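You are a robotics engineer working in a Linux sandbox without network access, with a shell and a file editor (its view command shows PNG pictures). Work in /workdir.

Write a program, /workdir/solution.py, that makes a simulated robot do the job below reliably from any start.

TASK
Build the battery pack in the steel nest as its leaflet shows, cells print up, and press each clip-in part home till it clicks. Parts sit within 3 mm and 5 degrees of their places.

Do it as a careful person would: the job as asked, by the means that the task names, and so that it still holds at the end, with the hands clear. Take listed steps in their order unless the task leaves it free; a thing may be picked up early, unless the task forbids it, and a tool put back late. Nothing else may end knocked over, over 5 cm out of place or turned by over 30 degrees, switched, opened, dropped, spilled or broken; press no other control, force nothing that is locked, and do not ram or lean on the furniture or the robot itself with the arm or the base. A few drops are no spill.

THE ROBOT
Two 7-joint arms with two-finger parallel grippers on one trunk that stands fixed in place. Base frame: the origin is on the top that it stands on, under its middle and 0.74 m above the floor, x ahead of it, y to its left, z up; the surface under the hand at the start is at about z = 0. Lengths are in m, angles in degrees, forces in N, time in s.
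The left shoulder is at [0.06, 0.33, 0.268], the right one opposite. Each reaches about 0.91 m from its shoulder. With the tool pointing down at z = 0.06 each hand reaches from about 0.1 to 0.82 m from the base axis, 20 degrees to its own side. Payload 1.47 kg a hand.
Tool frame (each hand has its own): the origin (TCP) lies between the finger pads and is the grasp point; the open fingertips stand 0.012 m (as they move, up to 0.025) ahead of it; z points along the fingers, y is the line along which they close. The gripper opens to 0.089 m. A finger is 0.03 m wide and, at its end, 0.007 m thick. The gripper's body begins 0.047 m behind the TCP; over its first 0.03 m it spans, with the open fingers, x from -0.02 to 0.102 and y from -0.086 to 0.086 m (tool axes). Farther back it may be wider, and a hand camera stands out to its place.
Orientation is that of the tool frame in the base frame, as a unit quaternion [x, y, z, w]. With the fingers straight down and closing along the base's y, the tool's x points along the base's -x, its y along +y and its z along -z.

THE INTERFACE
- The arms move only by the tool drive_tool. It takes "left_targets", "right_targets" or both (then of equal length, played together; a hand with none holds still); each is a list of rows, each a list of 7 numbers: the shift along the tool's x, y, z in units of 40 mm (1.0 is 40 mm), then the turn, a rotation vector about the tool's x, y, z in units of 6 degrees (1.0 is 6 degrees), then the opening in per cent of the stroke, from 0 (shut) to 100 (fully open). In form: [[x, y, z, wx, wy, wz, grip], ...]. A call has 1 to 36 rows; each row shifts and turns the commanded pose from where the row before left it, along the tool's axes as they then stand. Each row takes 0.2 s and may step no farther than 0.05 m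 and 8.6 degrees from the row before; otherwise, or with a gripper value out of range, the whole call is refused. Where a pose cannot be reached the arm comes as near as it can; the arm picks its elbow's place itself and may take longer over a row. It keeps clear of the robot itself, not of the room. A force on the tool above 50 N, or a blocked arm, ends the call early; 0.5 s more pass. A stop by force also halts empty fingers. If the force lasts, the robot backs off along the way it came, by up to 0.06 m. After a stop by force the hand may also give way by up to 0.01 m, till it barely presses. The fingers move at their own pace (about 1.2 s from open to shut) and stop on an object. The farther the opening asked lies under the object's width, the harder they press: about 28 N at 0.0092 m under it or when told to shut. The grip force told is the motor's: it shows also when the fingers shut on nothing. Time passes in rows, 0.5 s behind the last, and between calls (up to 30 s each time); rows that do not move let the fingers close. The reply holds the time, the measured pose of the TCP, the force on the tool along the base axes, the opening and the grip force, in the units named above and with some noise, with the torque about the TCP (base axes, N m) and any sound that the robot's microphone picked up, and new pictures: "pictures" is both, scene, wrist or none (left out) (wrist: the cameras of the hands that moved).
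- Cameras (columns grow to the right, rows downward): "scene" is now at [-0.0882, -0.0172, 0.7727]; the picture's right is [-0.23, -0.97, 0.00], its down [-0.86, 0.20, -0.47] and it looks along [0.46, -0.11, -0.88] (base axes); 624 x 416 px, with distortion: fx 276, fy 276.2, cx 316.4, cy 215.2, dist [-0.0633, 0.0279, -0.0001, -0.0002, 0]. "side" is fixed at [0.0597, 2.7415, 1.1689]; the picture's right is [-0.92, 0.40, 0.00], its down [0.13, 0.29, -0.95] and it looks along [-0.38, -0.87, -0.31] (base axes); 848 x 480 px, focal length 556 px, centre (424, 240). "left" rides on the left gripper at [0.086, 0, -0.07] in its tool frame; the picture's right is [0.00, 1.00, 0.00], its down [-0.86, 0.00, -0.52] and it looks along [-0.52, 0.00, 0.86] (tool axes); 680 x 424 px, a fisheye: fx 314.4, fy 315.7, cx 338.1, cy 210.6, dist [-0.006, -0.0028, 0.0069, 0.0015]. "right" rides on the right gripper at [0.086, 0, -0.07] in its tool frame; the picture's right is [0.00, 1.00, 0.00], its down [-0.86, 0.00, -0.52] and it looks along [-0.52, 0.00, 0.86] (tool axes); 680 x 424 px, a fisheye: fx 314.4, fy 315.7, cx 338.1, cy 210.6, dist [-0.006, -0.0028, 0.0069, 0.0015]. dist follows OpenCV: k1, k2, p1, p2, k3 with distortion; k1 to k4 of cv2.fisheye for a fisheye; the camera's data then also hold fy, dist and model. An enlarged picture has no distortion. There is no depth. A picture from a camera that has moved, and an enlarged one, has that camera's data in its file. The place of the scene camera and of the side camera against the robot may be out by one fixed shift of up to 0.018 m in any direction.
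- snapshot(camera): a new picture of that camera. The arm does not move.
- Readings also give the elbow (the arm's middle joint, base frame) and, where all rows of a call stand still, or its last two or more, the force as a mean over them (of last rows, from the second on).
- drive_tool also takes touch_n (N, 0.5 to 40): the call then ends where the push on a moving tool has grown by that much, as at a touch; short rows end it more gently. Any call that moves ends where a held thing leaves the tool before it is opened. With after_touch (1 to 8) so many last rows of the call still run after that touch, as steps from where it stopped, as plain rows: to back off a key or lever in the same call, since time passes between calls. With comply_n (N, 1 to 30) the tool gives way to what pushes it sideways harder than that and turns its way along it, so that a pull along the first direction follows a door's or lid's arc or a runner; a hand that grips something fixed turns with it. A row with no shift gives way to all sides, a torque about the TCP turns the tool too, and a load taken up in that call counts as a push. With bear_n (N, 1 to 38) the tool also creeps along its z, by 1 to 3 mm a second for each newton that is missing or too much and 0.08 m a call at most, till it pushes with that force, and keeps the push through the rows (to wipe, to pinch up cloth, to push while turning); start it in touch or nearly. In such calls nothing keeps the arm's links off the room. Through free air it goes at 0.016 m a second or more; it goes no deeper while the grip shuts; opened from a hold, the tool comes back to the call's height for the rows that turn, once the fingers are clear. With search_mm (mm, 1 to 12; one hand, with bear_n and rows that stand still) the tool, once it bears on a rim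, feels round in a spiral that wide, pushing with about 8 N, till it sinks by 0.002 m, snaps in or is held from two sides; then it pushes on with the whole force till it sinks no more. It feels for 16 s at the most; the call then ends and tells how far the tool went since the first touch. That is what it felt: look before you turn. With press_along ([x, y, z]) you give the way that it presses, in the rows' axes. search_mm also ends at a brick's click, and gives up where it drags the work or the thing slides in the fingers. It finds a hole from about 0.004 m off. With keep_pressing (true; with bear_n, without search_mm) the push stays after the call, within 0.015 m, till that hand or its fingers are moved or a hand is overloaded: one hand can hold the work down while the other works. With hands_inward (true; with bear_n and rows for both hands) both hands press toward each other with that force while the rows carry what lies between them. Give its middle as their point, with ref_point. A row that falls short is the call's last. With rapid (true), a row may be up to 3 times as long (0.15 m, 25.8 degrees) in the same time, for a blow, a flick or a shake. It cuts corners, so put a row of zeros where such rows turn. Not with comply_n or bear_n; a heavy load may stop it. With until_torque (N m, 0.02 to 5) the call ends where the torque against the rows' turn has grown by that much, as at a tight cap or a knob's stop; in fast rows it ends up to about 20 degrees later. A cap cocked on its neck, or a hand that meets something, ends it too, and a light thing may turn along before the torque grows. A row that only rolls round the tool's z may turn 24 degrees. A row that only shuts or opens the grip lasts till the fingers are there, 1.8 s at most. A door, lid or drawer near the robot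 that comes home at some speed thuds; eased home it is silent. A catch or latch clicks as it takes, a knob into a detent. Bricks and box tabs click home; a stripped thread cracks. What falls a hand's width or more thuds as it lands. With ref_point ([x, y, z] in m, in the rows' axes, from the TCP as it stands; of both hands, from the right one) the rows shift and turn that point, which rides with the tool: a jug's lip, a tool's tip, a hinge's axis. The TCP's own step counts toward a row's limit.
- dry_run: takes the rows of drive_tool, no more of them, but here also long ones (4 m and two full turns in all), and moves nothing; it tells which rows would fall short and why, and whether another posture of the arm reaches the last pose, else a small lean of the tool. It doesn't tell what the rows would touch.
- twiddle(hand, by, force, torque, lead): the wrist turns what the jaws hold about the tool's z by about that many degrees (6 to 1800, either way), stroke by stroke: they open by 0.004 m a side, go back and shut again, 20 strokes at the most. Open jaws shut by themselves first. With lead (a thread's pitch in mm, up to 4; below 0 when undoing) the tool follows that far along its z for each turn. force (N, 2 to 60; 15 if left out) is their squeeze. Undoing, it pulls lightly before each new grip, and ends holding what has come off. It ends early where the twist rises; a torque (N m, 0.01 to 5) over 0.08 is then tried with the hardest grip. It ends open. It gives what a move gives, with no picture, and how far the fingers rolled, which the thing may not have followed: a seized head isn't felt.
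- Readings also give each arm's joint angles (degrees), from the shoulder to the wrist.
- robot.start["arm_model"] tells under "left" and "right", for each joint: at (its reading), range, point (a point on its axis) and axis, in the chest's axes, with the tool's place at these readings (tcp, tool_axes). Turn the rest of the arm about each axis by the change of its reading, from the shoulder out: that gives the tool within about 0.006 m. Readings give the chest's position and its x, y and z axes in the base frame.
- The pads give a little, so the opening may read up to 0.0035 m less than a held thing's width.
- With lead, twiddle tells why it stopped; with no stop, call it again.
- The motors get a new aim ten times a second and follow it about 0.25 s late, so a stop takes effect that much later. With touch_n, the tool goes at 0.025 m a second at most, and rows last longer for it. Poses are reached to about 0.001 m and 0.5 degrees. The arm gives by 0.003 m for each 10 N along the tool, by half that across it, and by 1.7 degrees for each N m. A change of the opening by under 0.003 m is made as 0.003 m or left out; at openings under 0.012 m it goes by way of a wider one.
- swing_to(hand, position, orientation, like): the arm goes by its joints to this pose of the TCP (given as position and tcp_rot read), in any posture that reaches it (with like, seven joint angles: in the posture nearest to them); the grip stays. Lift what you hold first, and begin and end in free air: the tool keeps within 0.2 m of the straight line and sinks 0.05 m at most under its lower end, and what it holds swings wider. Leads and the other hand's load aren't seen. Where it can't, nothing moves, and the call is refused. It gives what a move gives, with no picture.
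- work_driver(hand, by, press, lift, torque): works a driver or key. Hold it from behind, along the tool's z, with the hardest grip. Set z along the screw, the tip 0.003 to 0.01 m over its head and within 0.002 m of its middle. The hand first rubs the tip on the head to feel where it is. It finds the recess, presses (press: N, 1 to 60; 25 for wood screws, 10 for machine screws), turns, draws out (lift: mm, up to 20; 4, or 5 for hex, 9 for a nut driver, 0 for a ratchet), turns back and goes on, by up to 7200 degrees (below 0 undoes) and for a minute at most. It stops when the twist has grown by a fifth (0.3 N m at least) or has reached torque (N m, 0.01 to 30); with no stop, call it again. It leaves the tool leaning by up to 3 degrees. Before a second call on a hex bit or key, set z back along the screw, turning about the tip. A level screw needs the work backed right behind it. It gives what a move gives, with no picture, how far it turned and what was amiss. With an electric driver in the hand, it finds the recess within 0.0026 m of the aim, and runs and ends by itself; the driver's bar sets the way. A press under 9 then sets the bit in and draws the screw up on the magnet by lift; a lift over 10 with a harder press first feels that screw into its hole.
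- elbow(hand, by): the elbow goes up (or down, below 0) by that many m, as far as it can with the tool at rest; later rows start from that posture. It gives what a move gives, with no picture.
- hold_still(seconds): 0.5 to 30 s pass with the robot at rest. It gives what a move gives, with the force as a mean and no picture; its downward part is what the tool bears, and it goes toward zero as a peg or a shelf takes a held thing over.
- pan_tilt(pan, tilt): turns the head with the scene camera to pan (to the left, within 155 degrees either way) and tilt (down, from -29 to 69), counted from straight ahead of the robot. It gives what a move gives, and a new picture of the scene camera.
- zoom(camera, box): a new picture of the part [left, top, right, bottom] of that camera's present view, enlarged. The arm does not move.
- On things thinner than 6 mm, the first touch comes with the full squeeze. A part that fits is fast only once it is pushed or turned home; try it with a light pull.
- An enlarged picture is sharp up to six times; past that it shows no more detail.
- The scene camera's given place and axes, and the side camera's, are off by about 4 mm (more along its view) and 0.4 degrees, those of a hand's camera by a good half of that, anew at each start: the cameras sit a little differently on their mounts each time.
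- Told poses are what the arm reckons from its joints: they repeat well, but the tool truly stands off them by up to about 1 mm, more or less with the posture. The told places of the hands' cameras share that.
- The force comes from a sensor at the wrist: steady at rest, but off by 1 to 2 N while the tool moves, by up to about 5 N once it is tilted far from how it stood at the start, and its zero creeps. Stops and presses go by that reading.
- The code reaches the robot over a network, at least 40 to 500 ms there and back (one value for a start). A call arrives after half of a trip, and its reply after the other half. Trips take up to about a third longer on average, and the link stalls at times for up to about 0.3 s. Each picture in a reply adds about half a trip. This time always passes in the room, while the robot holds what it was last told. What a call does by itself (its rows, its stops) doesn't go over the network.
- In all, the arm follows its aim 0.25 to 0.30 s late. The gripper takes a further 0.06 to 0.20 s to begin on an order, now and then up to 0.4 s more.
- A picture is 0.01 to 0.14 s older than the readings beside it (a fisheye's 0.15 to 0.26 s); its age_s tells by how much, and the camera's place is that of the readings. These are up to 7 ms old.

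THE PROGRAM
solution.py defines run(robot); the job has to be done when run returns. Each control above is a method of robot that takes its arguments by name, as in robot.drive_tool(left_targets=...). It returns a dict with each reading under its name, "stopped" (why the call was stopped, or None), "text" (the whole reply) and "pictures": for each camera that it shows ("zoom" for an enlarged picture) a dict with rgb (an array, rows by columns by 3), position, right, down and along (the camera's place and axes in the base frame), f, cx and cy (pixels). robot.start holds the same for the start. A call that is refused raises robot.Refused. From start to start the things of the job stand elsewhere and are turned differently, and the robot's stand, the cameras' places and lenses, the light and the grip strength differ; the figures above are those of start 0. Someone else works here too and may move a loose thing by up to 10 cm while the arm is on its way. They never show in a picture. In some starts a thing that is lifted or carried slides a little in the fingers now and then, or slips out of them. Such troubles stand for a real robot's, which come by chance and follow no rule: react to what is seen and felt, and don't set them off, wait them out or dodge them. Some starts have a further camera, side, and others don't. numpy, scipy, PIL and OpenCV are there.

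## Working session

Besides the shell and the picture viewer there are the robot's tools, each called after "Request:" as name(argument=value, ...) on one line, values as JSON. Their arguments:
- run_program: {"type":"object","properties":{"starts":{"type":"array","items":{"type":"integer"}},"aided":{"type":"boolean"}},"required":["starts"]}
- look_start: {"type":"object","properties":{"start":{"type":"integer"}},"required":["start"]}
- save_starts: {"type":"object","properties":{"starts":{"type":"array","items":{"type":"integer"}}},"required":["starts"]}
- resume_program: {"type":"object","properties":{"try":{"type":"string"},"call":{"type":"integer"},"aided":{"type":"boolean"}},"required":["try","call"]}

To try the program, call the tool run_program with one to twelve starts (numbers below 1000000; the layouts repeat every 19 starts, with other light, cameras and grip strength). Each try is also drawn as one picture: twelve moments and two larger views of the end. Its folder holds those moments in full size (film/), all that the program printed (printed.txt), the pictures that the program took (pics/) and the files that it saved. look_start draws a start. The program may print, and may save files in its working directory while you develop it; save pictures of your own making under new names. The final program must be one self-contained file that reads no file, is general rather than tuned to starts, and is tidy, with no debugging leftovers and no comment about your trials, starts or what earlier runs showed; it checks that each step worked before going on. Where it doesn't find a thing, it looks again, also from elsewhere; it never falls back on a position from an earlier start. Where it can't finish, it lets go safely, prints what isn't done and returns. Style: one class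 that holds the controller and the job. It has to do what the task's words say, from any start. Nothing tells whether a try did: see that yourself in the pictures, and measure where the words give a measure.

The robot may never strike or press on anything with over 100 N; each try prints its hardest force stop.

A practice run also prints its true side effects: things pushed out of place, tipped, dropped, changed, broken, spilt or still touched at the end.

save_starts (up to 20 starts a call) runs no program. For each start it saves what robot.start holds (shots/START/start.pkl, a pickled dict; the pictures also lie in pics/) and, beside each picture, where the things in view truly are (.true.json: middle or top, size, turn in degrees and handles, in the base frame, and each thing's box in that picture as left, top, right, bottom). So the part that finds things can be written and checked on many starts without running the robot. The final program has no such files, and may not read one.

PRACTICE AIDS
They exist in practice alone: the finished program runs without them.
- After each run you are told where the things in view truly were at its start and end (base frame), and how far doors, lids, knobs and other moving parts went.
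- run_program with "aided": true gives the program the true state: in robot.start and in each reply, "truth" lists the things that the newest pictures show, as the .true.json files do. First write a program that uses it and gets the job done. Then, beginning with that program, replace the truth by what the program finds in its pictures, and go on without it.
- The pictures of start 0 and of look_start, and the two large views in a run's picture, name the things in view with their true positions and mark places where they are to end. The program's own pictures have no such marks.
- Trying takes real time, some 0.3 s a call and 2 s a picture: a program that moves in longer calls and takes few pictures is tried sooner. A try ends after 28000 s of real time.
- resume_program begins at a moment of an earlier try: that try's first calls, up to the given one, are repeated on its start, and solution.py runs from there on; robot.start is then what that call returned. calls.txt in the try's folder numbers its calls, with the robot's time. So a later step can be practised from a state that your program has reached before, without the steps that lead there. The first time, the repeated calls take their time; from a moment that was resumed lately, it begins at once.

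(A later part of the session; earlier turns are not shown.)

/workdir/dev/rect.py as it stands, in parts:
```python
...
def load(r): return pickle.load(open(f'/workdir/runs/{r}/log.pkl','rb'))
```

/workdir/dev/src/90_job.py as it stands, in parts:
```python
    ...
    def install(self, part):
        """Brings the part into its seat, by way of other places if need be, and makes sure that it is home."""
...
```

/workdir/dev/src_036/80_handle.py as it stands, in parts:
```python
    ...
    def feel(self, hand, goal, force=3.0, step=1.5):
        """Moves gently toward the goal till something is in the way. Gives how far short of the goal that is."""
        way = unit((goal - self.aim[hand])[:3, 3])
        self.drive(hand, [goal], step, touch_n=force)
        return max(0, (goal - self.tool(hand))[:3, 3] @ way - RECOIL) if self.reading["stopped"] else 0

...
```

```bash
cd /workdir/dev; python - <<'E'
import pickle, numpy as np
T = pickle.load(open('/workdir/runs/037_start120/truth.pkl','rb'))
for name in ['pack chassis', 'pack cell', 'spacer pad', 'protection board', 'tab bridge', 'terminal block', 'fuse', 'pack cover', 'terminal cap']:
    print(name); last=None
    for c,t in T[name]:
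        if c<640: continue
        v=(t['centre'],t.get('yaw'),t.get('tilt'))
        if v!=last: print('   ',c,v)
        last=v if name!='pack cell' else last
        if name=='pack cell' and c<790: last=None
    print('   last seen',T[name][-1][0])
E
```

```text
pack chassis
    640 ([0.221, -0.13, 0.038], -90.0, 0)
    760 ([0.221, -0.129, 0.038], -90.0, 0)
    825 ([0.22, -0.129, 0.038], -90.0, 0)
    826 ([0.22, -0.129, 0.039], -90.0, 1)
    828 ([0.22, -0.129, 0.038], -90.0, 0)
    833 ([0.221, -0.129, 0.038], -90.0, 0)
    836 ([0.22, -0.129, 0.038], -90.0, 0)
   last seen 943
pack cell
    640 ([0.221, -0.105, 0.051], -90.0, 0)
    640 ([0.221, -0.105, 0.036], -90.0, 0)
    641 ([0.221, -0.105, 0.051], -90.0, 0)
    641 ([0.221, -0.105, 0.036], -90.0, 0)
    642 ([0.221, -0.105, 0.051], -90.0, 0)
    642 ([0.221, -0.105, 0.036], -90.0, 0)
    643 ([0.221, -0.105, 0.051], -90.0, 0)
    643 ([0.221, -0.105, 0.036], -90.0, 0)
    644 ([0.221, -0.105, 0.051], -90.0, 0)
    644 ([0.221, -0.105, 0.036], -90.0, 0)
    645 ([0.221, -0.105, 0.051], -90.0, 0)
    645 ([0.221, -0.105, 0.036], -90.0, 0)
    646 ([0.221, -0.105, 0.051], -90.0, 0)
    646 ([0.221, -0.105, 0.036], -90.0, 0)
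    647 ([0.221, -0.105, 0.051], -90.0, 0)
    647 ([0.221, -0.105, 0.036], -90.0, 0)
    648 ([0.221, -0.105, 0.051], -90.0, 0)
    648 ([0.221, -0.105, 0.036], -90.0, 0)
    649 ([0.221, -0.105, 0.051], -90.0, 0)
    649 ([0.221, -0.105, 0.036], -90.0, 0)
    650 ([0.221, -0.105, 0.051], -90.0, 0)
    650 ([0.221, -0.105, 0.036], -90.0, 0)
    651 ([0.221, -0.105, 0.051], -90.0, 0)
    651 ([0.221, -0.105, 0.036], -90.0, 0)
    652 ([0.221, -0.105, 0.051], -90.0, 0)
    652 ([0.221, -0.105, 0.036], -90.0, 0)
    653 ([0.221, -0.105, 0.051], -90.0, 0)
    653 ([0.221, -0.105, 0.036], -90.0, 0)
    654 ([0.221, -0.105, 0.051], -90.0, 0)
    654 ([0.221, -0.105, 0.036], -90.0, 0)
    655 ([0.221, -0.105, 0.051], -90.0, 0)
    655 ([0.221, -0.105, 0.036], -90.0, 0)
    656 ([0.22, -0.105, 0.051], -90.0, 0)
    656 ([0.221, -0.105, 0.036], -90.0, 0)
    657 ([0.22, -0.105, 0.051], -90.0, 0)
    657 ([0.221, -0.105, 0.036], -90.0, 0)
    658 ([0.22, -0.105, 0.051], -90.0, 0)
    658 ([0.221, -0.105, 0.036], -90.0, 0)
    659 ([0.22, -0.105, 0.051], -90.0, 0)
    659 ([0.221, -0.105, 0.036], -90.0, 0)
    660 ([0.22, -0.105, 0.051], -90.0, 0)
    660 ([0.221, -0.105, 0.036], -90.0, 0)
    661 ([0.22, -0.105, 0.051], -90.0, 0)
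    661 ([0.221, -0.105, 0.036], -90.0, 0)
    662 ([0.22, -0.105, 0.051], -90.0, 0)
    662 ([0.221, -0.105, 0.036], -90.0, 0)
    663 ([0.22, -0.105, 0.051], -90.0, 0)
    663 ([0.221, -0.105, 0.036], -90.0, 0)
    664 ([0.22, -0.105, 0.051], -90.0, 0)
    664 ([0.221, -0.105, 0.036], -90.0, 0)
    665 ([0.22, -0.105, 0.051], -90.0, 0)
    665 ([0.221, -0.105, 0.036], -90.0, 0)
    666 ([0.22, -0.105, 0.051], -90.0, 0)
    666 ([0.221, -0.105, 0.036], -90.0, 0)
    667 ([0.22, -0.105, 0.051], -90.0, 0)
    667 ([0.221, -0.105, 0.036], -90.0, 0)
    668 ([0.22, -0.105, 0.051], -90.0, 0)
    668 ([0.221, -0.105, 0.036], -90.0, 0)
    669 ([0.22, -0.105, 0.051], -90.0, 0)
    669 ([0.221, -0.105, 0.036], -90.0, 0)
    670 ([0.22, -0.105, 0.051], -90.0, 0)
    670 ([0.221, -0.105, 0.036], -90.0, 0)
    671 ([0.22, -0.105, 0.051], -90.0, 0)
    671 ([0.221, -0.105, 0.036], -90.0, 0)
    672 ([0.22, -0.105, 0.051], -90.0, 0)
    672 ([0.221, -0.105, 0.036], -90.0, 0)
    673 ([0.22, -0.105, 0.051], -90.0, 0)
    673 ([0.221, -0.105, 0.036], -90.0, 0)
    674 ([0.221, -0.105, 0.051], -90.0, 0)
    674 ([0.221, -0.105, 0.036], -90.0, 0)
    675 ([0.221, -0.105, 0.051], -90.0, 0)
    675 ([0.221, -0.105, 0.036], -90.0, 0)
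    676 ([0.221, -0.105, 0.051], -90.0, 0)
    676 ([0.221, -0.105, 0.036], -90.0, 0)
    677 ([0.221, -0.105, 0.051], -90.0, 0)
    677 ([0.221, -0.105, 0.036], -90.0, 0)
    678 ([0.221, -0.105, 0.051], -90.0, 0)
    678 ([0.221, -0.105, 0.036], -90.0, 0)
    679 ([0.221, -0.105, 0.051], -90.0, 0)
    679 ([0.221, -0.105, 0.036], -90.0, 0)
    680 ([0.221, -0.105, 0.051], -90.0, 0)
    680 ([0.221, -0.105, 0.036], -90.0, 0)
    681 ([0.221, -0.105, 0.051], -90.0, 0)
    681 ([0.221, -0.105, 0.036], -90.0, 0)
    682 ([0.221, -0.105, 0.051], -90.0, 0)
    682 ([0.221, -0.105, 0.036], -90.0, 0)
    683 ([0.221, -0.105, 0.051], -90.0, 0)
    683 ([0.221, -0.105, 0.036], -90.0, 0)
    684 ([0.221, -0.105, 0.051], -90.0, 0)
    684 ([0.221, -0.105, 0.036], -90.0, 0)
    685 ([0.221, -0.105, 0.051], -90.0, 0)
    685 ([0.221, -0.105, 0.036], -90.0, 0)
    686 ([0.221, -0.105, 0.051], -90.0, 0)
    686 ([0.221, -0.105, 0.036], -90.0, 0)
    687 ([0.221, -0.105, 0.051], -90.0, 0)
    687 ([0.221, -0.105, 0.036], -90.0, 0)
    688 ([0.221, -0.105, 0.051], -90.0, 0)
    688 ([0.221, -0.105, 0.036], -90.0, 0)
    689 ([0.221, -0.105, 0.051], -90.0, 0)
    689 ([0.221, -0.105, 0.036], -90.0, 0)
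    690 ([0.221, -0.105, 0.051], -90.0, 0)
    690 ([0.221, -0.105, 0.036], -90.0, 0)
    691 ([0.221, -0.105, 0.051], -90.0, 0)
    691 ([0.221, -0.105, 0.036], -90.0, 0)
    692 ([0.221, -0.105, 0.051], -90.0, 0)
    692 ([0.221, -0.105, 0.036], -90.0, 0)
    693 ([0.221, -0.105, 0.051], -90.0, 0)
    693 ([0.221, -0.105, 0.036], -90.0, 0)
    694 ([0.221, -0.105, 0.051], -90.0, 0)
    694 ([0.221, -0.105, 0.036], -90.0, 0)
    695 ([0.221, -0.105, 0.051], -90.0, 0)
    695 ([0.221, -0.105, 0.036], -90.0, 0)
    696 ([0.221, -0.105, 0.051], -90.0, 0)
    696 ([0.221, -0.105, 0.036], -90.0, 0)
    697 ([0.221, -0.105, 0.051], -90.0, 0)
    697 ([0.221, -0.105, 0.036], -90.0, 0)
    698 ([0.221, -0.105, 0.051], -90.0, 0)
    698 ([0.221, -0.105, 0.036], -90.0, 0)
    699 ([0.221, -0.105, 0.051], -90.0, 0)
    699 ([0.221, -0.105, 0.036], -90.0, 0)
    700 ([0.221, -0.105, 0.051], -90.0, 0)
    700 ([0.221, -0.105, 0.036], -90.0, 0)
    701 ([0.221, -0.105, 0.051], -90.0, 0)
    701 ([0.221, -0.105, 0.036], -90.0, 0)
    702 ([0.221, -0.105, 0.051], -90.0, 0)
    702 ([0.221, -0.105, 0.036], -90.0, 0)
    703 ([0.221, -0.105, 0.051], -90.0, 0)
    703 ([0.221, -0.105, 0.036], -90.0, 0)
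    704 ([0.221, -0.105, 0.051], -90.0, 0)
    704 ([0.221, -0.105, 0.036], -90.0, 0)
    705 ([0.221, -0.105, 0.051], -90.0, 0)
    705 ([0.221, -0.105, 0.036], -90.0, 0)
    706 ([0.221, -0.105, 0.051], -90.0, 0)
    706 ([0.221, -0.105, 0.036], -90.0, 0)
    707 ([0.221, -0.105, 0.051], -90.0, 0)
    707 ([0.221, -0.105, 0.036], -90.0, 0)
    708 ([0.221, -0.105, 0.051], -90.0, 0)
    708 ([0.221, -0.105, 0.036], -90.0, 0)
    709 ([0.221, -0.105, 0.051], -90.0, 0)
    709 ([0.221, -0.105, 0.036], -90.0, 0)
    710 ([0.221, -0.105, 0.051], -90.0, 0)
    710 ([0.221, -0.105, 0.036], -90.0, 0)
    711 ([0.221, -0.105, 0.051], -90.0, 0)
    711 ([0.221, -0.105, 0.036], -90.0, 0)
    712 ([0.221, -0.105, 0.051], -90.0, 0)
    712 ([0.221, -0.105, 0.036], -90.0, 0)
    713 ([0.221, -0.105, 0.051], -90.0, 0)
    713 ([0.221, -0.105, 0.036], -90.0, 0)
    714 ([0.221, -0.105, 0.051], -90.0, 0)
    714 ([0.221, -0.105, 0.036], -90.0, 0)
    715 ([0.221, -0.105, 0.051], -90.0, 0)
    715 ([0.221, -0.105, 0.036], -90.0, 0)
    716 ([0.221, -0.105, 0.051], -90.0, 0)
    716 ([0.221, -0.105, 0.036], -90.0, 0)
    717 ([0.221, -0.105, 0.051], -90.0, 0)
    717 ([0.221, -0.105, 0.036], -90.0, 0)
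    718 ([0.221, -0.105, 0.051], -90.0, 0)
    718 ([0.221, -0.105, 0.036], -90.0, 0)
    719 ([0.221, -0.105, 0.051], -90.0, 0)
    719 ([0.221, -0.105, 0.036], -90.0, 0)
    720 ([0.221, -0.105, 0.051], -90.0, 0)
    720 ([0.221, -0.105, 0.036], -90.0, 0)
    721 ([0.221, -0.105, 0.051], -90.0, 0)
    721 ([0.221, -0.105, 0.036], -90.0, 0)
    722 ([0.221, -0.105, 0.051], -90.0, 0)
    722 ([0.221, -0.105, 0.036], -90.0, 0)
    723 ([0.221, -0.105, 0.051], -90.0, 0)
    723 ([0.221, -0.105, 0.036], -90.0, 0)
    724 ([0.221, -0.105, 0.051], -90.0, 0)
    724 ([0.221, -0.105, 0.036], -90.0, 0)
    725 ([0.221, -0.105, 0.051], -90.0, 0)
    725 ([0.221, -0.105, 0.036], -90.0, 0)
    726 ([0.221, -0.105, 0.051], -90.0, 0)
    726 ([0.221, -0.105, 0.036], -90.0, 0)
    727 ([0.221, -0.105, 0.051], -90.0, 0)
    727 ([0.221, -0.105, 0.036], -90.0, 0)
    728 ([0.221, -0.105, 0.051], -90.0, 0)
    728 ([0.221, -0.105, 0.036], -90.0, 0)
    729 ([0.221, -0.105, 0.051], -90.0, 0)
    729 ([0.221, -0.105, 0.036], -90.0, 0)
    730 ([0.221, -0.105, 0.051], -90.0, 0)
    730 ([0.221, -0.105, 0.036], -90.0, 0)
    731 ([0.221, -0.105, 0.051], -90.0, 0)
    731 ([0.221, -0.105, 0.036], -90.0, 0)
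    732 ([0.221, -0.105, 0.051], -90.0, 0)
    732 ([0.221, -0.105, 0.036], -90.0, 0)
    733 ([0.221, -0.105, 0.051], -90.0, 0)
    733 ([0.221, -0.105, 0.036], -90.0, 0)
    734 ([0.221, -0.105, 0.051], -90.0, 0)
    734 ([0.221, -0.105, 0.036], -90.0, 0)
    735 ([0.221, -0.105, 0.051], -90.0, 0)
    735 ([0.221, -0.105, 0.036], -90.0, 0)
    736 ([0.221, -0.105, 0.051], -90.0, 0)
    736 ([0.221, -0.105, 0.036], -90.0, 0)
    737 ([0.221, -0.105, 0.051], -90.0, 0)
    737 ([0.221, -0.105, 0.036], -90.0, 0)
    738 ([0.221, -0.105, 0.051], -90.0, 0)
    738 ([0.221, -0.105, 0.036], -90.0, 0)
    739 ([0.221, -0.105, 0.051], -90.0, 0)
    739 ([0.221, -0.105, 0.036], -90.0, 0)
    740 ([0.221, -0.105, 0.051], -90.0, 0)
    740 ([0.221, -0.105, 0.036], -90.0, 0)
    741 ([0.221, -0.105, 0.051], -90.0, 0)
    741 ([0.221, -0.105, 0.036], -90.0, 0)
    742 ([0.221, -0.105, 0.051], -90.0, 0)
    742 ([0.221, -0.105, 0.036], -90.0, 0)
    743 ([0.221, -0.105, 0.051], -90.0, 0)
    743 ([0.221, -0.105, 0.036], -90.0, 0)
    744 ([0.221, -0.105, 0.051], -90.0, 0)
    744 ([0.221, -0.105, 0.036], -90.0, 0)
    745 ([0.221, -0.105, 0.051], -90.0, 0)
    745 ([0.221, -0.105, 0.036], -90.0, 0)
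    746 ([0.221, -0.105, 0.051], -90.0, 0)
    746 ([0.221, -0.105, 0.036], -90.0, 0)
    747 ([0.221, -0.105, 0.051], -90.0, 0)
    747 ([0.221, -0.105, 0.036], -90.0, 0)
    748 ([0.221, -0.105, 0.051], -90.0, 0)
    748 ([0.221, -0.105, 0.036], -90.0, 0)
    749 ([0.221, -0.105, 0.051], -90.0, 0)
    749 ([0.221, -0.105, 0.036], -90.0, 0)
    750 ([0.221, -0.105, 0.051], -90.0, 0)
    750 ([0.221, -0.105, 0.036], -90.0, 0)
    751 ([0.221, -0.105, 0.051], -90.0, 0)
    751 ([0.221, -0.105, 0.036], -90.0, 0)
    752 ([0.221, -0.105, 0.051], -90.0, 0)
    752 ([0.221, -0.105, 0.036], -90.0, 0)
    753 ([0.221, -0.105, 0.051], -90.0, 0)
    753 ([0.221, -0.105, 0.036], -90.0, 0)
    754 ([0.221, -0.105, 0.051], -90.0, 0)
    754 ([0.221, -0.105, 0.036], -90.0, 0)
    755 ([0.221, -0.105, 0.051], -90.0, 0)
    755 ([0.221, -0.105, 0.036], -90.0, 0)
    756 ([0.221, -0.105, 0.051], -90.0, 0)
    756 ([0.221, -0.105, 0.036], -90.0, 0)
    757 ([0.221, -0.105, 0.051], -90.0, 0)
    757 ([0.221, -0.105, 0.036], -90.0, 0)
    758 ([0.221, -0.105, 0.051], -90.0, 0)
    758 ([0.221, -0.105, 0.036], -90.0, 0)
    759 ([0.221, -0.105, 0.051], -90.0, 0)
    759 ([0.221, -0.104, 0.036], -90.0, 0)
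    760 ([0.221, -0.104, 0.051], -90.0, 0)
    760 ([0.221, -0.104, 0.036], -90.0, 0)
    761 ([0.221, -0.104, 0.051], -90.0, 0)
    761 ([0.221, -0.104, 0.036], -90.0, 0)
    762 ([0.221, -0.104, 0.051], -90.0, 0)
    762 ([0.221, -0.104, 0.036], -90.0, 0)
    763 ([0.221, -0.104, 0.051], -90.0, 0)
    763 ([0.221, -0.104, 0.036], -90.0, 0)
    764 ([0.221, -0.104, 0.051], -90.0, 0)
    764 ([0.221, -0.104, 0.036], -90.0, 0)
    765 ([0.221, -0.104, 0.051], -90.0, 0)
    765 ([0.221, -0.104, 0.036], -90.0, 0)
    766 ([0.221, -0.104, 0.051], -90.0, 0)
    766 ([0.221, -0.104, 0.036], -90.0, 0)
    767 ([0.221, -0.104, 0.051], -90.0, 0)
    767 ([0.221, -0.104, 0.036], -90.0, 0)
    768 ([0.221, -0.104, 0.051], -90.0, 0)
    768 ([0.221, -0.104, 0.036], -90.0, 0)
    769 ([0.221, -0.104, 0.051], -90.0, 0)
    769 ([0.221, -0.104, 0.036], -90.0, 0)
    770 ([0.221, -0.104, 0.051], -90.0, 0)
    770 ([0.221, -0.104, 0.036], -90.0, 0)
    771 ([0.221, -0.104, 0.051], -90.0, 0)
    771 ([0.221, -0.104, 0.036], -90.0, 0)
    772 ([0.221, -0.104, 0.051], -90.0, 0)
    772 ([0.221, -0.104, 0.036], -90.0, 0)
    773 ([0.221, -0.104, 0.051], -90.0, 0)
    773 ([0.221, -0.104, 0.036], -90.0, 0)
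    774 ([0.221, -0.104, 0.051], -90.0, 0)
    774 ([0.221, -0.104, 0.036], -90.0, 0)
    775 ([0.221, -0.104, 0.051], -90.0, 0)
    775 ([0.221, -0.104, 0.036], -90.0, 0)
    776 ([0.221, -0.104, 0.051], -90.0, 0)
    776 ([0.221, -0.104, 0.036], -90.0, 0)
    777 ([0.221, -0.104, 0.051], -90.0, 0)
    777 ([0.221, -0.104, 0.036], -90.0, 0)
    778 ([0.221, -0.104, 0.051], -90.0, 0)
    778 ([0.221, -0.104, 0.036], -90.0, 0)
    779 ([0.221, -0.104, 0.051], -90.0, 0)
    779 ([0.221, -0.104, 0.036], -90.0, 0)
    780 ([0.221, -0.104, 0.051], -90.0, 0)
    780 ([0.221, -0.104, 0.036], -90.0, 0)
    781 ([0.221, -0.104, 0.051], -90.0, 0)
    781 ([0.221, -0.104, 0.036], -90.0, 0)
    782 ([0.221, -0.104, 0.051], -90.0, 0)
    782 ([0.221, -0.104, 0.036], -90.0, 0)
    783 ([0.221, -0.104, 0.051], -90.0, 0)
    783 ([0.221, -0.104, 0.036], -90.0, 0)
    784 ([0.221, -0.104, 0.051], -90.0, 0)
    784 ([0.221, -0.104, 0.036], -90.0, 0)
    785 ([0.221, -0.104, 0.051], -90.0, 0)
    785 ([0.221, -0.104, 0.036], -90.0, 0)
    786 ([0.221, -0.104, 0.051], -90.0, 0)
    786 ([0.221, -0.104, 0.036], -90.0, 0)
    787 ([0.221, -0.104, 0.051], -90.0, 0)
    787 ([0.221, -0.104, 0.036], -90.0, 0)
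    788 ([0.221, -0.104, 0.051], -90.0, 0)
    788 ([0.221, -0.104, 0.036], -90.0, 0)
    789 ([0.221, -0.104, 0.051], -90.0, 0)
    789 ([0.221, -0.104, 0.036], -90.0, 0)
    790 ([0.221, -0.104, 0.051], -90.0, 0)
    790 ([0.221, -0.104, 0.036], -90.0, 0)
    791 ([0.221, -0.104, 0.051], -90.0, 0)
    791 ([0.221, -0.104, 0.036], -90.0, 0)
    792 ([0.221, -0.104, 0.051], -90.0, 0)
    792 ([0.221, -0.104, 0.036], -90.0, 0)
    793 ([0.221, -0.104, 0.051], -90.0, 0)
    793 ([0.221, -0.104, 0.036], -90.0, 0)
    794 ([0.221, -0.104, 0.051], -90.0, 0)
    794 ([0.221, -0.104, 0.036], -90.0, 0)
    795 ([0.221, -0.104, 0.051], -90.0, 0)
    795 ([0.221, -0.104, 0.036], -90.0, 0)
    796 ([0.221, -0.104, 0.051], -90.0, 0)
    796 ([0.221, -0.104, 0.036], -90.0, 0)
    797 ([0.221, -0.104, 0.051], -90.0, 0)
    797 ([0.221, -0.104, 0.036], -90.0, 0)
    798 ([0.221, -0.104, 0.051], -90.0, 0)
    798 ([0.221, -0.104, 0.036], -90.0, 0)
    799 ([0.221, -0.104, 0.051], -90.0, 0)
    799 ([0.221, -0.104, 0.036], -90.0, 0)
    800 ([0.221, -0.104, 0.051], -90.0, 0)
    800 ([0.221, -0.104, 0.036], -90.0, 0)
    801 ([0.221, -0.104, 0.051], -90.0, 0)
    801 ([0.221, -0.104, 0.036], -90.0, 0)
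    802 ([0.221, -0.104, 0.051], -90.0, 0)
    802 ([0.221, -0.104, 0.036], -90.0, 0)
    803 ([0.221, -0.104, 0.051], -90.0, 0)
    803 ([0.221, -0.104, 0.036], -90.0, 0)
    804 ([0.221, -0.104, 0.051], -90.0, 0)
    804 ([0.221, -0.104, 0.036], -90.0, 0)
    805 ([0.221, -0.104, 0.051], -90.0, 0)
    805 ([0.221, -0.104, 0.036], -90.0, 0)
    806 ([0.221, -0.104, 0.051], -90.0, 0)
    806 ([0.221, -0.104, 0.036], -90.0, 0)
    807 ([0.221, -0.104, 0.051], -90.0, 0)
    807 ([0.221, -0.104, 0.036], -90.0, 0)
    808 ([0.221, -0.104, 0.051], -90.0, 0)
    808 ([0.221, -0.104, 0.036], -90.0, 0)
    809 ([0.221, -0.104, 0.051], -90.0, 0)
    809 ([0.221, -0.104, 0.036], -90.0, 0)
    810 ([0.221, -0.104, 0.051], -90.0, 0)
    810 ([0.221, -0.104, 0.036], -90.0, 0)
< truncated lines 353-444 >
...90.0, 0)
    857 ([0.219, -0.104, 0.051], -90.0, 0)
    857 ([0.22, -0.104, 0.036], -90.0, 0)
    858 ([0.219, -0.104, 0.051], -90.0, 0)
    858 ([0.22, -0.104, 0.036], -90.0, 0)
    859 ([0.219, -0.104, 0.051], -90.0, 0)
    859 ([0.22, -0.104, 0.036], -90.0, 0)
    860 ([0.219, -0.104, 0.051], -90.0, 0)
    860 ([0.22, -0.104, 0.036], -90.0, 0)
    861 ([0.219, -0.104, 0.051], -90.0, 0)
    861 ([0.22, -0.104, 0.036], -90.0, 0)
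    862 ([0.219, -0.104, 0.051], -90.0, 0)
    862 ([0.22, -0.104, 0.036], -90.0, 0)
    863 ([0.219, -0.104, 0.051], -90.0, 0)
    863 ([0.22, -0.104, 0.036], -90.0, 0)
    864 ([0.219, -0.104, 0.051], -90.0, 0)
    864 ([0.22, -0.104, 0.036], -90.0, 0)
    865 ([0.219, -0.104, 0.051], -90.0, 0)
    865 ([0.22, -0.104, 0.036], -90.0, 0)
    866 ([0.219, -0.104, 0.051], -90.0, 0)
    866 ([0.22, -0.104, 0.036], -90.0, 0)
    867 ([0.219, -0.104, 0.051], -90.0, 0)
    867 ([0.22, -0.103, 0.036], -90.0, 0)
    868 ([0.219, -0.104, 0.051], -90.0, 0)
    868 ([0.22, -0.103, 0.036], -90.0, 0)
    869 ([0.219, -0.103, 0.051], -90.0, 0)
    869 ([0.22, -0.103, 0.036], -90.0, 0)
    870 ([0.219, -0.103, 0.051], -90.0, 0)
    870 ([0.22, -0.103, 0.036], -90.0, 0)
    871 ([0.219, -0.103, 0.051], -90.0, 0)
    871 ([0.22, -0.103, 0.036], -90.0, 0)
    872 ([0.219, -0.103, 0.051], -90.0, 0)
    872 ([0.22, -0.103, 0.036], -90.0, 0)
    873 ([0.219, -0.103, 0.051], -90.0, 0)
    873 ([0.22, -0.103, 0.036], -90.0, 0)
    874 ([0.219, -0.103, 0.051], -90.0, 0)
    874 ([0.22, -0.103, 0.036], -90.0, 0)
    875 ([0.219, -0.103, 0.051], -90.0, 0)
    875 ([0.22, -0.103, 0.036], -90.0, 0)
    876 ([0.219, -0.103, 0.051], -90.0, 0)
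    876 ([0.22, -0.103, 0.036], -90.0, 0)
    877 ([0.219, -0.103, 0.051], -90.0, 0)
    877 ([0.22, -0.103, 0.036], -90.0, 0)
    878 ([0.219, -0.103, 0.051], -90.0, 0)
    878 ([0.22, -0.103, 0.036], -90.0, 0)
    879 ([0.219, -0.103, 0.051], -90.0, 0)
    879 ([0.22, -0.103, 0.036], -90.0, 0)
    880 ([0.219, -0.103, 0.051], -90.0, 0)
    880 ([0.22, -0.103, 0.036], -90.0, 0)
    881 ([0.219, -0.103, 0.051], -90.0, 0)
    881 ([0.22, -0.103, 0.036], -90.0, 0)
    882 ([0.219, -0.103, 0.051], -90.0, 0)
    882 ([0.22, -0.103, 0.036], -90.0, 0)
    883 ([0.219, -0.103, 0.051], -90.0, 0)
    883 ([0.22, -0.103, 0.036], -90.0, 0)
    884 ([0.219, -0.103, 0.051], -90.0, 0)
    884 ([0.22, -0.103, 0.036], -90.0, 0)
    885 ([0.219, -0.103, 0.051], -90.0, 0)
    885 ([0.22, -0.103, 0.036], -90.0, 0)
    886 ([0.219, -0.103, 0.051], -90.0, 0)
    886 ([0.22, -0.103, 0.036], -90.0, 0)
    887 ([0.219, -0.103, 0.051], -90.0, 0)
    887 ([0.22, -0.103, 0.036], -90.0, 0)
    888 ([0.219, -0.103, 0.051], -90.0, 0)
    888 ([0.22, -0.103, 0.036], -90.0, 0)
    889 ([0.219, -0.103, 0.051], -90.0, 0)
    889 ([0.22, -0.103, 0.036], -90.0, 0)
    890 ([0.219, -0.103, 0.051], -90.0, 0)
    890 ([0.22, -0.103, 0.036], -90.0, 0)
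    891 ([0.219, -0.103, 0.051], -90.0, 0)
    891 ([0.22, -0.103, 0.036], -90.0, 0)
    892 ([0.219, -0.103, 0.051], -90.0, 0)
    892 ([0.22, -0.103, 0.036], -90.0, 0)
    893 ([0.219, -0.103, 0.051], -90.0, 0)
    893 ([0.22, -0.103, 0.036], -90.0, 0)
    894 ([0.219, -0.103, 0.051], -90.0, 0)
    894 ([0.22, -0.103, 0.036], -90.0, 0)
    895 ([0.219, -0.103, 0.051], -90.0, 0)
    895 ([0.22, -0.103, 0.036], -90.0, 0)
    896 ([0.219, -0.103, 0.051], -90.0, 0)
    896 ([0.22, -0.103, 0.036], -90.0, 0)
    897 ([0.219, -0.103, 0.051], -90.0, 0)
    897 ([0.22, -0.103, 0.036], -90.0, 0)
    898 ([0.219, -0.103, 0.051], -90.0, 0)
    898 ([0.22, -0.103, 0.036], -90.0, 0)
    899 ([0.219, -0.103, 0.051], -90.0, 0)
    899 ([0.22, -0.103, 0.036], -90.0, 0)
    900 ([0.219, -0.103, 0.051], -90.0, 0)
    900 ([0.22, -0.103, 0.036], -90.0, 0)
    901 ([0.219, -0.103, 0.051], -90.0, 0)
    901 ([0.22, -0.103, 0.036], -90.0, 0)
    902 ([0.219, -0.103, 0.051], -90.0, 0)
    902 ([0.22, -0.103, 0.036], -90.0, 0)
    903 ([0.219, -0.103, 0.051], -90.0, 0)
    903 ([0.22, -0.103, 0.036], -90.0, 0)
    904 ([0.219, -0.103, 0.051], -90.0, 0)
    904 ([0.22, -0.103, 0.036], -90.0, 0)
    905 ([0.219, -0.103, 0.051], -90.0, 0)
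    905 ([0.22, -0.103, 0.036], -90.0, 0)
    906 ([0.219, -0.103, 0.051], -90.0, 0)
    906 ([0.22, -0.103, 0.036], -90.0, 0)
    907 ([0.219, -0.103, 0.051], -90.0, 0)
    907 ([0.22, -0.103, 0.036], -90.0, 0)
    908 ([0.219, -0.103, 0.051], -90.0, 0)
    908 ([0.22, -0.103, 0.036], -90.0, 0)
    909 ([0.219, -0.103, 0.051], -90.0, 0)
    909 ([0.22, -0.103, 0.036], -90.0, 0)
    910 ([0.219, -0.103, 0.051], -90.0, 0)
    910 ([0.22, -0.103, 0.036], -90.0, 0)
    911 ([0.219, -0.103, 0.051], -90.0, 0)
    911 ([0.22, -0.103, 0.036], -90.0, 0)
    912 ([0.219, -0.103, 0.051], -90.0, 0)
    912 ([0.22, -0.103, 0.036], -90.0, 0)
    913 ([0.219, -0.103, 0.051], -90.0, 0)
    913 ([0.22, -0.103, 0.036], -90.0, 0)
    914 ([0.219, -0.103, 0.051], -90.0, 0)
    914 ([0.22, -0.103, 0.036], -90.0, 0)
    915 ([0.219, -0.103, 0.051], -90.0, 0)
    915 ([0.22, -0.103, 0.036], -90.0, 0)
    916 ([0.219, -0.103, 0.051], -90.0, 0)
    916 ([0.22, -0.103, 0.036], -90.0, 0)
    917 ([0.219, -0.103, 0.051], -90.0, 0)
    917 ([0.22, -0.103, 0.036], -90.0, 0)
    918 ([0.219, -0.103, 0.051], -90.0, 0)
    918 ([0.22, -0.103, 0.036], -90.0, 0)
    919 ([0.219, -0.103, 0.051], -90.0, 0)
    919 ([0.22, -0.103, 0.036], -90.0, 0)
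    920 ([0.219, -0.103, 0.051], -90.0, 0)
    920 ([0.22, -0.103, 0.036], -90.0, 0)
    921 ([0.219, -0.103, 0.051], -90.0, 0)
    921 ([0.22, -0.103, 0.036], -90.0, 0)
    922 ([0.219, -0.103, 0.051], -90.0, 0)
    922 ([0.22, -0.103, 0.036], -90.0, 0)
    923 ([0.219, -0.103, 0.051], -90.0, 0)
    923 ([0.22, -0.103, 0.036], -90.0, 0)
    924 ([0.219, -0.103, 0.051], -90.0, 0)
    924 ([0.22, -0.103, 0.036], -90.0, 0)
    925 ([0.219, -0.103, 0.051], -90.0, 0)
    925 ([0.22, -0.103, 0.036], -90.0, 0)
    926 ([0.219, -0.103, 0.051], -90.0, 0)
    926 ([0.22, -0.103, 0.036], -90.0, 0)
    927 ([0.219, -0.103, 0.051], -90.0, 0)
    927 ([0.22, -0.103, 0.036], -90.0, 0)
    928 ([0.219, -0.103, 0.051], -90.0, 0)
    928 ([0.22, -0.103, 0.036], -90.0, 0)
    929 ([0.219, -0.103, 0.051], -90.0, 0)
    929 ([0.22, -0.103, 0.036], -90.0, 0)
    930 ([0.219, -0.103, 0.051], -90.0, 0)
    930 ([0.22, -0.103, 0.036], -90.0, 0)
    931 ([0.219, -0.103, 0.051], -90.0, 0)
    931 ([0.22, -0.103, 0.036], -90.0, 0)
    932 ([0.219, -0.103, 0.051], -90.0, 0)
    932 ([0.22, -0.103, 0.036], -90.0, 0)
    933 ([0.219, -0.103, 0.051], -90.0, 0)
    933 ([0.22, -0.103, 0.036], -90.0, 0)
    934 ([0.219, -0.103, 0.051], -90.0, 0)
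    934 ([0.22, -0.103, 0.036], -90.0, 0)
    935 ([0.219, -0.103, 0.051], -90.0, 0)
    935 ([0.22, -0.103, 0.036], -90.0, 0)
    936 ([0.219, -0.103, 0.051], -90.0, 0)
    936 ([0.22, -0.103, 0.036], -90.0, 0)
    937 ([0.219, -0.103, 0.051], -90.0, 0)
    937 ([0.22, -0.103, 0.036], -90.0, 0)
    938 ([0.219, -0.103, 0.051], -90.0, 0)
    938 ([0.22, -0.103, 0.036], -90.0, 0)
    939 ([0.219, -0.103, 0.051], -90.0, 0)
    939 ([0.22, -0.103, 0.036], -90.0, 0)
    940 ([0.219, -0.103, 0.051], -90.0, 0)
    940 ([0.22, -0.103, 0.036], -90.0, 0)
    941 ([0.219, -0.103, 0.051], -90.0, 0)
    941 ([0.22, -0.103, 0.036], -90.0, 0)
    942 ([0.219, -0.103, 0.051], -90.0, 0)
    942 ([0.22, -0.103, 0.036], -90.0, 0)
    943 ([0.219, -0.103, 0.051], -90.0, 0)
    943 ([0.22, -0.103, 0.036], -90.0, 0)
   last seen 943
spacer pad
    640 ([0.22, -0.102, 0.043], 90.0, 0)
    758 ([0.221, -0.102, 0.043], 90.0, 0)
    759 ([0.221, -0.101, 0.043], 90.0, 0)
    785 ([0.22, -0.101, 0.043], 90.0, 0)
    826 ([0.22, -0.101, 0.044], 90.0, 1)
    828 ([0.22, -0.101, 0.043], 90.0, 0)
    829 ([0.22, -0.101, 0.044], 90.0, 0)
    830 ([0.219, -0.101, 0.043], 90.0, 0)
    831 ([0.219, -0.1, 0.043], 90.0, 0)
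    833 ([0.22, -0.101, 0.043], 90.0, 0)
    836 ([0.219, -0.101, 0.044], 90.0, 0)
    837 ([0.219, -0.101, 0.043], 90.0, 0)
    865 ([0.219, -0.1, 0.043], 90.0, 0)
   last seen 943
protection board
    640 ([0.221, -0.178, 0.039], -90.0, 0)
    671 ([0.22, -0.178, 0.039], -90.0, 0)
    672 ([0.221, -0.178, 0.039], -90.0, 0)
    760 ([0.221, -0.177, 0.039], -90.0, 0)
    785 ([0.22, -0.177, 0.039], -90.0, 0)
    786 ([0.221, -0.177, 0.039], -90.0, 0)
    825 ([0.22, -0.177, 0.039], -90.0, 0)
    826 ([0.22, -0.177, 0.041], -90.0, 1)
    828 ([0.22, -0.177, 0.039], -90.0, 0)
    833 ([0.221, -0.177, 0.039], -90.0, 0)
    836 ([0.22, -0.177, 0.039], -90.0, 0)
   last seen 943
tab bridge
    640 ([0.221, -0.153, 0.043], -90.0, 0)
    674 ([0.221, -0.152, 0.043], -90.0, 0)
    675 ([0.221, -0.152, 0.042], -90.0, 0)
    677 ([0.221, -0.152, 0.043], -90.0, 0)
    703 ([0.221, -0.152, 0.042], -90.0, 0)
    704 ([0.221, -0.152, 0.043], -90.0, 0)
    718 ([0.221, -0.152, 0.042], -90.0, 0)
    724 ([0.221, -0.152, 0.043], -90.0, 0)
    760 ([0.221, -0.151, 0.042], -90.0, 0)
    762 ([0.221, -0.151, 0.043], -90.0, 0)
    782 ([0.221, -0.151, 0.042], -90.0, 0)
    785 ([0.221, -0.151, 0.043], -90.0, 0)
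    825 ([0.22, -0.151, 0.043], -90.0, 0)
    826 ([0.22, -0.151, 0.044], -90.0, 1)
    828 ([0.22, -0.151, 0.043], -90.0, 0)
    833 ([0.221, -0.151, 0.043], -90.0, 0)
    836 ([0.22, -0.151, 0.043], -90.0, 0)
    869 ([0.22, -0.151, 0.042], -90.0, 0)
    871 ([0.22, -0.151, 0.043], -90.0, 0)
    930 ([0.22, -0.151, 0.042], -90.0, 0)
    931 ([0.22, -0.151, 0.043], -90.0, 0)
   last seen 943
terminal block
    640 ([0.379, -0.422, 0.011], -90.0, 75)
    643 ([0.38, -0.422, 0.011], -87.0, 74)
    644 ([0.377, -0.424, 0.046], -87.0, 74)
    648 ([0.258, -0.238, 0.077], 52.0, 28)
    649 ([0.221, -0.185, 0.081], 91.0, 0)
    654 ([0.22, -0.186, 0.081], 90.0, 0)
    655 ([0.221, -0.187, 0.081], 90.0, 0)
    656 ([0.22, -0.187, 0.054], 90.0, 0)
    672 ([0.221, -0.186, 0.054], 90.0, 1)
    673 ([0.221, -0.186, 0.053], 90.0, 1)
    674 ([0.221, -0.186, 0.053], 90.0, 0)
    675 ([0.221, -0.186, 0.053], 90.0, 1)
    676 ([0.221, -0.186, 0.052], 90.0, 0)
    678 ([0.221, -0.186, 0.053], 90.0, 0)
    703 ([0.221, -0.186, 0.052], 90.0, 0)
    704 ([0.221, -0.186, 0.053], 90.0, 0)
    718 ([0.221, -0.186, 0.052], 90.0, 0)
    724 ([0.221, -0.186, 0.053], 90.0, 0)
    758 ([0.221, -0.186, 0.052], 90.0, 0)
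    760 ([0.221, -0.185, 0.052], 90.0, 0)
    762 ([0.221, -0.185, 0.053], 90.0, 0)
    778 ([0.221, -0.185, 0.052], 90.0, 0)
    786 ([0.221, -0.185, 0.053], 90.0, 0)
    825 ([0.22, -0.185, 0.053], 90.0, 0)
    826 ([0.22, -0.185, 0.055], 90.0, 1)
    827 ([0.22, -0.185, 0.054], 90.0, 1)
    828 ([0.22, -0.185, 0.052], 90.0, 0)
    829 ([0.22, -0.185, 0.053], 90.0, 0)
    830 ([0.22, -0.184, 0.053], 90.0, 5)
    831 ([0.22, -0.185, 0.052], 90.0, 1)
    832 ([0.219, -0.183, 0.053], 90.0, 5)
    833 ([0.22, -0.184, 0.053], 90.0, 2)
    835 ([0.22, -0.185, 0.052], 90.0, 0)
    836 ([0.219, -0.185, 0.053], 90.0, 0)
    837 ([0.219, -0.185, 0.052], 90.0, 0)
    866 ([0.219, -0.184, 0.052], 90.0, 0)
    869 ([0.22, -0.184, 0.052], 90.0, 0)
    871 ([0.219, -0.184, 0.052], 90.0, 0)
    911 ([0.22, -0.185, 0.052], 90.0, 1)
    912 ([0.22, -0.185, 0.052], 90.0, 0)
    927 ([0.22, -0.184, 0.052], 90.0, 1)
    928 ([0.22, -0.184, 0.052], 90.0, 0)
    930 ([0.22, -0.185, 0.052], 90.0, 0)
    932 ([0.22, -0.185, 0.053], 90.0, 0)
   last seen 943
fuse
    640 ([0.278, -0.371, 0.011], -142.0, 90)
    641 ([0.278, -0.371, 0.011], -169.0, 90)
    642 ([0.278, -0.371, 0.011], -142.0, 90)
    656 ([0.278, -0.371, 0.011], -143.0, 90)
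    657 ([0.278, -0.371, 0.011], -142.0, 90)
    671 ([0.278, -0.371, 0.011], -143.0, 90)
    673 ([0.278, -0.371, 0.011], -144.0, 90)
    674 ([0.278, -0.371, 0.011], -145.0, 90)
    676 ([0.278, -0.371, 0.011], -146.0, 90)
    677 ([0.278, -0.371, 0.011], -143.0, 90)
    678 ([0.278, -0.371, 0.011], -142.0, 90)
    703 ([0.278, -0.371, 0.01], -129.0, 90)
    704 ([0.278, -0.371, 0.011], -142.0, 90)
    705 ([0.278, -0.371, 0.011], 84.0, 90)
    706 ([0.278, -0.371, 0.04], -30.0, 90)
    707 ([0.278, -0.371, 0.04], -32.0, 90)
    710 ([0.244, -0.374, 0.069], 22.0, 35)
    711 ([0.246, -0.379, 0.035], 91.0, 2)
    712 ([0.245, -0.379, 0.035], 90.0, 2)
    716 ([0.245, -0.38, 0.035], 90.0, 2)
    718 ([0.245, -0.38, 0.021], 90.0, 2)
    719 ([0.246, -0.38, 0.021], 90.0, 2)
    722 ([0.245, -0.38, 0.021], 91.0, 2)
    723 ([0.245, -0.381, 0.017], 90.0, 4)
    724 ([0.245, -0.38, 0.017], 90.0, 4)
    745 ([0.245, -0.38, 0.017], 90.0, 5)
    746 ([0.245, -0.38, 0.05], 90.0, 4)
    747 ([0.245, -0.38, 0.049], 90.0, 4)
    750 ([0.22, -0.168, 0.089], 91.0, 2)
    755 ([0.221, -0.167, 0.089], 91.0, 3)
    756 ([0.221, -0.168, 0.088], 91.0, 3)
    757 ([0.221, -0.168, 0.053], 91.0, 3)
    761 ([0.221, -0.168, 0.053], 91.0, 4)
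    762 ([0.221, -0.168, 0.053], 91.0, 3)
    778 ([0.221, -0.167, 0.053], 91.0, 6)
    779 ([0.221, -0.167, 0.052], 91.0, 5)
    780 ([0.221, -0.168, 0.052], 91.0, 2)
    781 ([0.221, -0.168, 0.051], 91.0, 4)
    783 ([0.221, -0.168, 0.05], 91.0, 4)
    784 ([0.221, -0.168, 0.047], 91.0, 2)
    785 ([0.22, -0.168, 0.047], 91.0, 1)
    826 ([0.22, -0.168, 0.049], 91.0, 2)
    828 ([0.22, -0.168, 0.047], 91.0, 1)
    833 ([0.221, -0.168, 0.047], 91.0, 1)
    836 ([0.219, -0.168, 0.047], 91.0, 1)
    837 ([0.22, -0.168, 0.047], 91.0, 1)
    870 ([0.22, -0.167, 0.047], 91.0, 1)
    871 ([0.22, -0.168, 0.047], 91.0, 1)
   last seen 943
pack cover
    640 ([0.332, -0.017, 0.023], -91.0, 0)
    814 ([0.332, -0.017, 0.067], -91.0, 0)
    818 ([0.165, -0.13, 0.112], -90.0, 0)
    823 ([0.22, -0.127, 0.095], -90.0, 0)
    824 ([0.22, -0.128, 0.094], -90.0, 0)
    825 ([0.22, -0.129, 0.054], -90.0, 0)
    826 ([0.22, -0.128, 0.057], -90.0, 0)
    828 ([0.22, -0.128, 0.052], -90.0, 0)
    829 ([0.219, -0.128, 0.054], -90.0, 0)
    830 ([0.219, -0.126, 0.055], -90.0, 0)
    831 ([0.219, -0.128, 0.052], -90.0, 0)
    832 ([0.219, -0.126, 0.055], -90.0, 0)
    833 ([0.221, -0.127, 0.054], -90.0, 0)
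    834 ([0.221, -0.127, 0.053], -90.0, 1)
    835 ([0.221, -0.127, 0.056], -90.0, 1)
    836 ([0.219, -0.128, 0.057], -90.0, 1)
    837 ([0.219, -0.128, 0.051], -90.0, 1)
    838 ([0.219, -0.129, 0.047], -90.0, 0)
    866 ([0.22, -0.128, 0.047], -90.0, 0)
    870 ([0.22, -0.129, 0.046], -90.0, 0)
   last seen 943
terminal cap
    640 ([0.431, -0.416, 0.009], -52.0, 29)
    719 ([0.431, -0.416, 0.009], -53.0, 29)
    899 ([0.431, -0.415, 0.009], -52.0, 29)
    900 ([0.431, -0.415, 0.041], -53.0, 29)
    901 ([0.43, -0.415, 0.041], -53.0, 29)
    904 ([0.22, -0.186, 0.082], -90.0, 0)
    905 ([0.22, -0.186, 0.083], -90.0, 0)
    909 ([0.22, -0.185, 0.084], -90.0, 0)
    910 ([0.22, -0.185, 0.084], -90.0, 1)
    911 ([0.22, -0.185, 0.069], -90.0, 1)
    912 ([0.22, -0.185, 0.069], -90.0, 0)
    926 ([0.22, -0.184, 0.069], -90.0, 0)
    928 ([0.221, -0.184, 0.069], -90.0, 0)
    929 ([0.221, -0.184, 0.068], -90.0, 0)
    930 ([0.221, -0.184, 0.068], -90.0, 1)
    931 ([0.22, -0.184, 0.069], -90.0, 0)
    932 ([0.22, -0.185, 0.069], -90.0, 0)
   last seen 943
```

```bash
cd /workdir/dev; grep -h "fit sight" /workdir/runs/03[5-7]_start*/log.txt | awk '{print $4,$5}' | sort | uniq -c | sort -k2 | head -5; python - <<'E'
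import glob,re
for f in sorted(glob.glob('/workdir/runs/03[5-7]_start*/log.txt')):
    L=open(f).read().split('\n')
    on=False; out=[]
    for l in L:
        if l.startswith('install('): on = l.startswith('install(cover')
        if on and ('fit sight' in l): out.append(re.sub(r'\s+',' ',l).split('sight')[1][6:28]+' '+re.sub(r'\s+',' ',l).split(' d')[-1])
        if on and 'feel(right) ->' in l or on and 'feel(left) ->' in l: out.append(l.split('->')[1].strip())
    print(f.split('/')[3], out)
E
```

```text
      1 e0.48 c0.95
      1 e0.67 c0.99
      1 e0.67 c1.00
      1 e0.68 c0.94
      1 e0.68 c0.97
035_start88 ['e0.81 c0.56 ev0.95 st1 [1.3 0.8 0.7]', '20.26', '20.85', '2.36', '4.12']
035_start89 ['e0.78 c0.64 ev1.31 st1 [1.3 0.8 1.2]', '1.87', '4.91']
035_start90 ['e0.80 c0.67 ev1.39 st3 [1.3 1.2 1.8]', '1.35', '5.20']
035_start91 ['e0.78 c0.63 ev1.25 st2 [1.5 1.2 1.6]', '1.10', '4.68']
035_start92 ['e0.83 c0.58 ev1.12 st0 [1.2 1.2 0.5]', '2.03', '4.13']
035_start93 ['e0.86 c0.58 ev1.14 st1 [0.5 0.4 0.7]', '1.91', '4.41']
035_start94 []
035_start95 ['e0.79 c0.57 ev0.94 st0 [1. 0.3 0.7]', '2.39', '4.89']
035_start96 ['e0.84 c0.64 ev1.50 st2 [1. 1.2 1.7]', '1.15', '4.98']
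035_start97 ['e0.80 c0.59 ev1.07 st0 [1.1 0.7 0.4]', '2.27', '4.59']
035_start98 ['e0.83 c0.64 ev1.04 st1 [ 0.6 -1.3 0.9]', 'e0.83 c0.47 ev1.31 st1 [0. 0.4 1.2]', '14.91', 'e0.81 c0.66 ev0.97 st1 [ 0.6 -1.3 1. ]', 'e0.83 c0.62 ev0.97 st0 [ 0.7 -1.1 0.6]', '2.34', '4.73']
035_start99 ['e0.82 c0.63 ev0.95 st1 [ 1.1 -0.2 1.2]', '1.91', '4.93']
036_start100 ['e0.83 c0.64 ev1.36 st1 [ 0.6 -0.4 1.3]', '1.18', '4.69']
036_start101 ['e0.86 c0.59 ev1.18 st0 [0.6 0.1 1. ]', '2.12', '4.88']
036_start102 ['e0.80 c0.60 ev1.03 st1 [1. 0.5 0.6]', '2.10', '4.51']
036_start103 ['e0.88 c0.67 ev1.02 st1 [1.1 0.2 0.9]', '1.85', '4.57']
036_start104 ['e0.73 c0.62 ev0.92 st0 [ 1.9 -1.5 0.2]', '2.38', '4.74']
036_start105 ['e0.71 c0.59 ev0.84 st1 [ 1.2 -0.8 1.4]', '1.54', '5.15']
036_start106 ['e0.75 c0.35 ev1.16 st3 [1.1 1.1 1.4]', '1.73', '5.32']
036_start107 ['e0.81 c0.58 ev1.09 st0 [0.9 0.5 0.8]', '1.82', '4.43']
036_start108 ['e0.78 c0.38 ev1.17 st1 [1.8 0.7 0.7]', '1.79', '4.79']
036_start109 ['e0.84 c0.67 ev1.39 st2 [1.2 1.7 1.8]', '0.89', '4.63']
036_start110 ['e0.79 c0.69 ev0.89 st1 [1.2 0.2 0.9]', '1.82', '4.11']
036_start111 ['e0.86 c0.58 ev1.13 st0 [0.7 0.5 0.4]', '2.01', '4.21']
037_start112 ['e0.82 c0.59 ev1.17 st1 [0.9 0.1 0.5]', '2.10', '4.43']
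037_start113 ['e0.80 c0.42 ev1.31 st1 [1.5 0.2 1.4]', 'e0.79 c0.38 ev1.23 st1 [1.2 0.1 0.9]', '1.45', '4.45']
037_start114 ['e0.78 c0.82 ev0.98 st1 [ 0.5 -0. 0.5]', '2.20', '4.20']
037_start115 ['e0.80 c0.63 ev1.32 st2 [1.1 0.9 1.7]', '1.28', '4.99']
037_start116 ['e0.87 c0.54 ev1.12 st0 [1.3 0. 0.9]', '1.85', '4.98']
037_start117 ['e0.86 c0.59 ev1.04 st0 [0.6 0.1 0.9]', '1.57', '4.49']
037_start118 ['e0.70 c0.59 ev0.81 st1 [0.9 0.2 1. ]', '1.71', '4.77']
037_start119 ['e0.81 c0.66 ev1.33 st1 [0.5 0.3 1.5]', '1.25', '4.69']
037_start120 ['e0.81 c0.59 ev1.16 st4 [-0.6 2.1 2.6]', '6.83', '4.75', '4.80', '5.93', '3.83', '4.37']
037_start121 ['e0.78 c0.57 ev1.09 st1 [1.8 0. 1.1]', '1.62', '5.10']
037_start122 ['e0.79 c0.56 ev1.01 st0 [ 0.9 -0.2 0.4]', '2.63', '4.32']
037_start123 ['e0.83 c0.61 ev1.38 st1 [1.3 0.9 1.4]', '1.52', '5.24']
```

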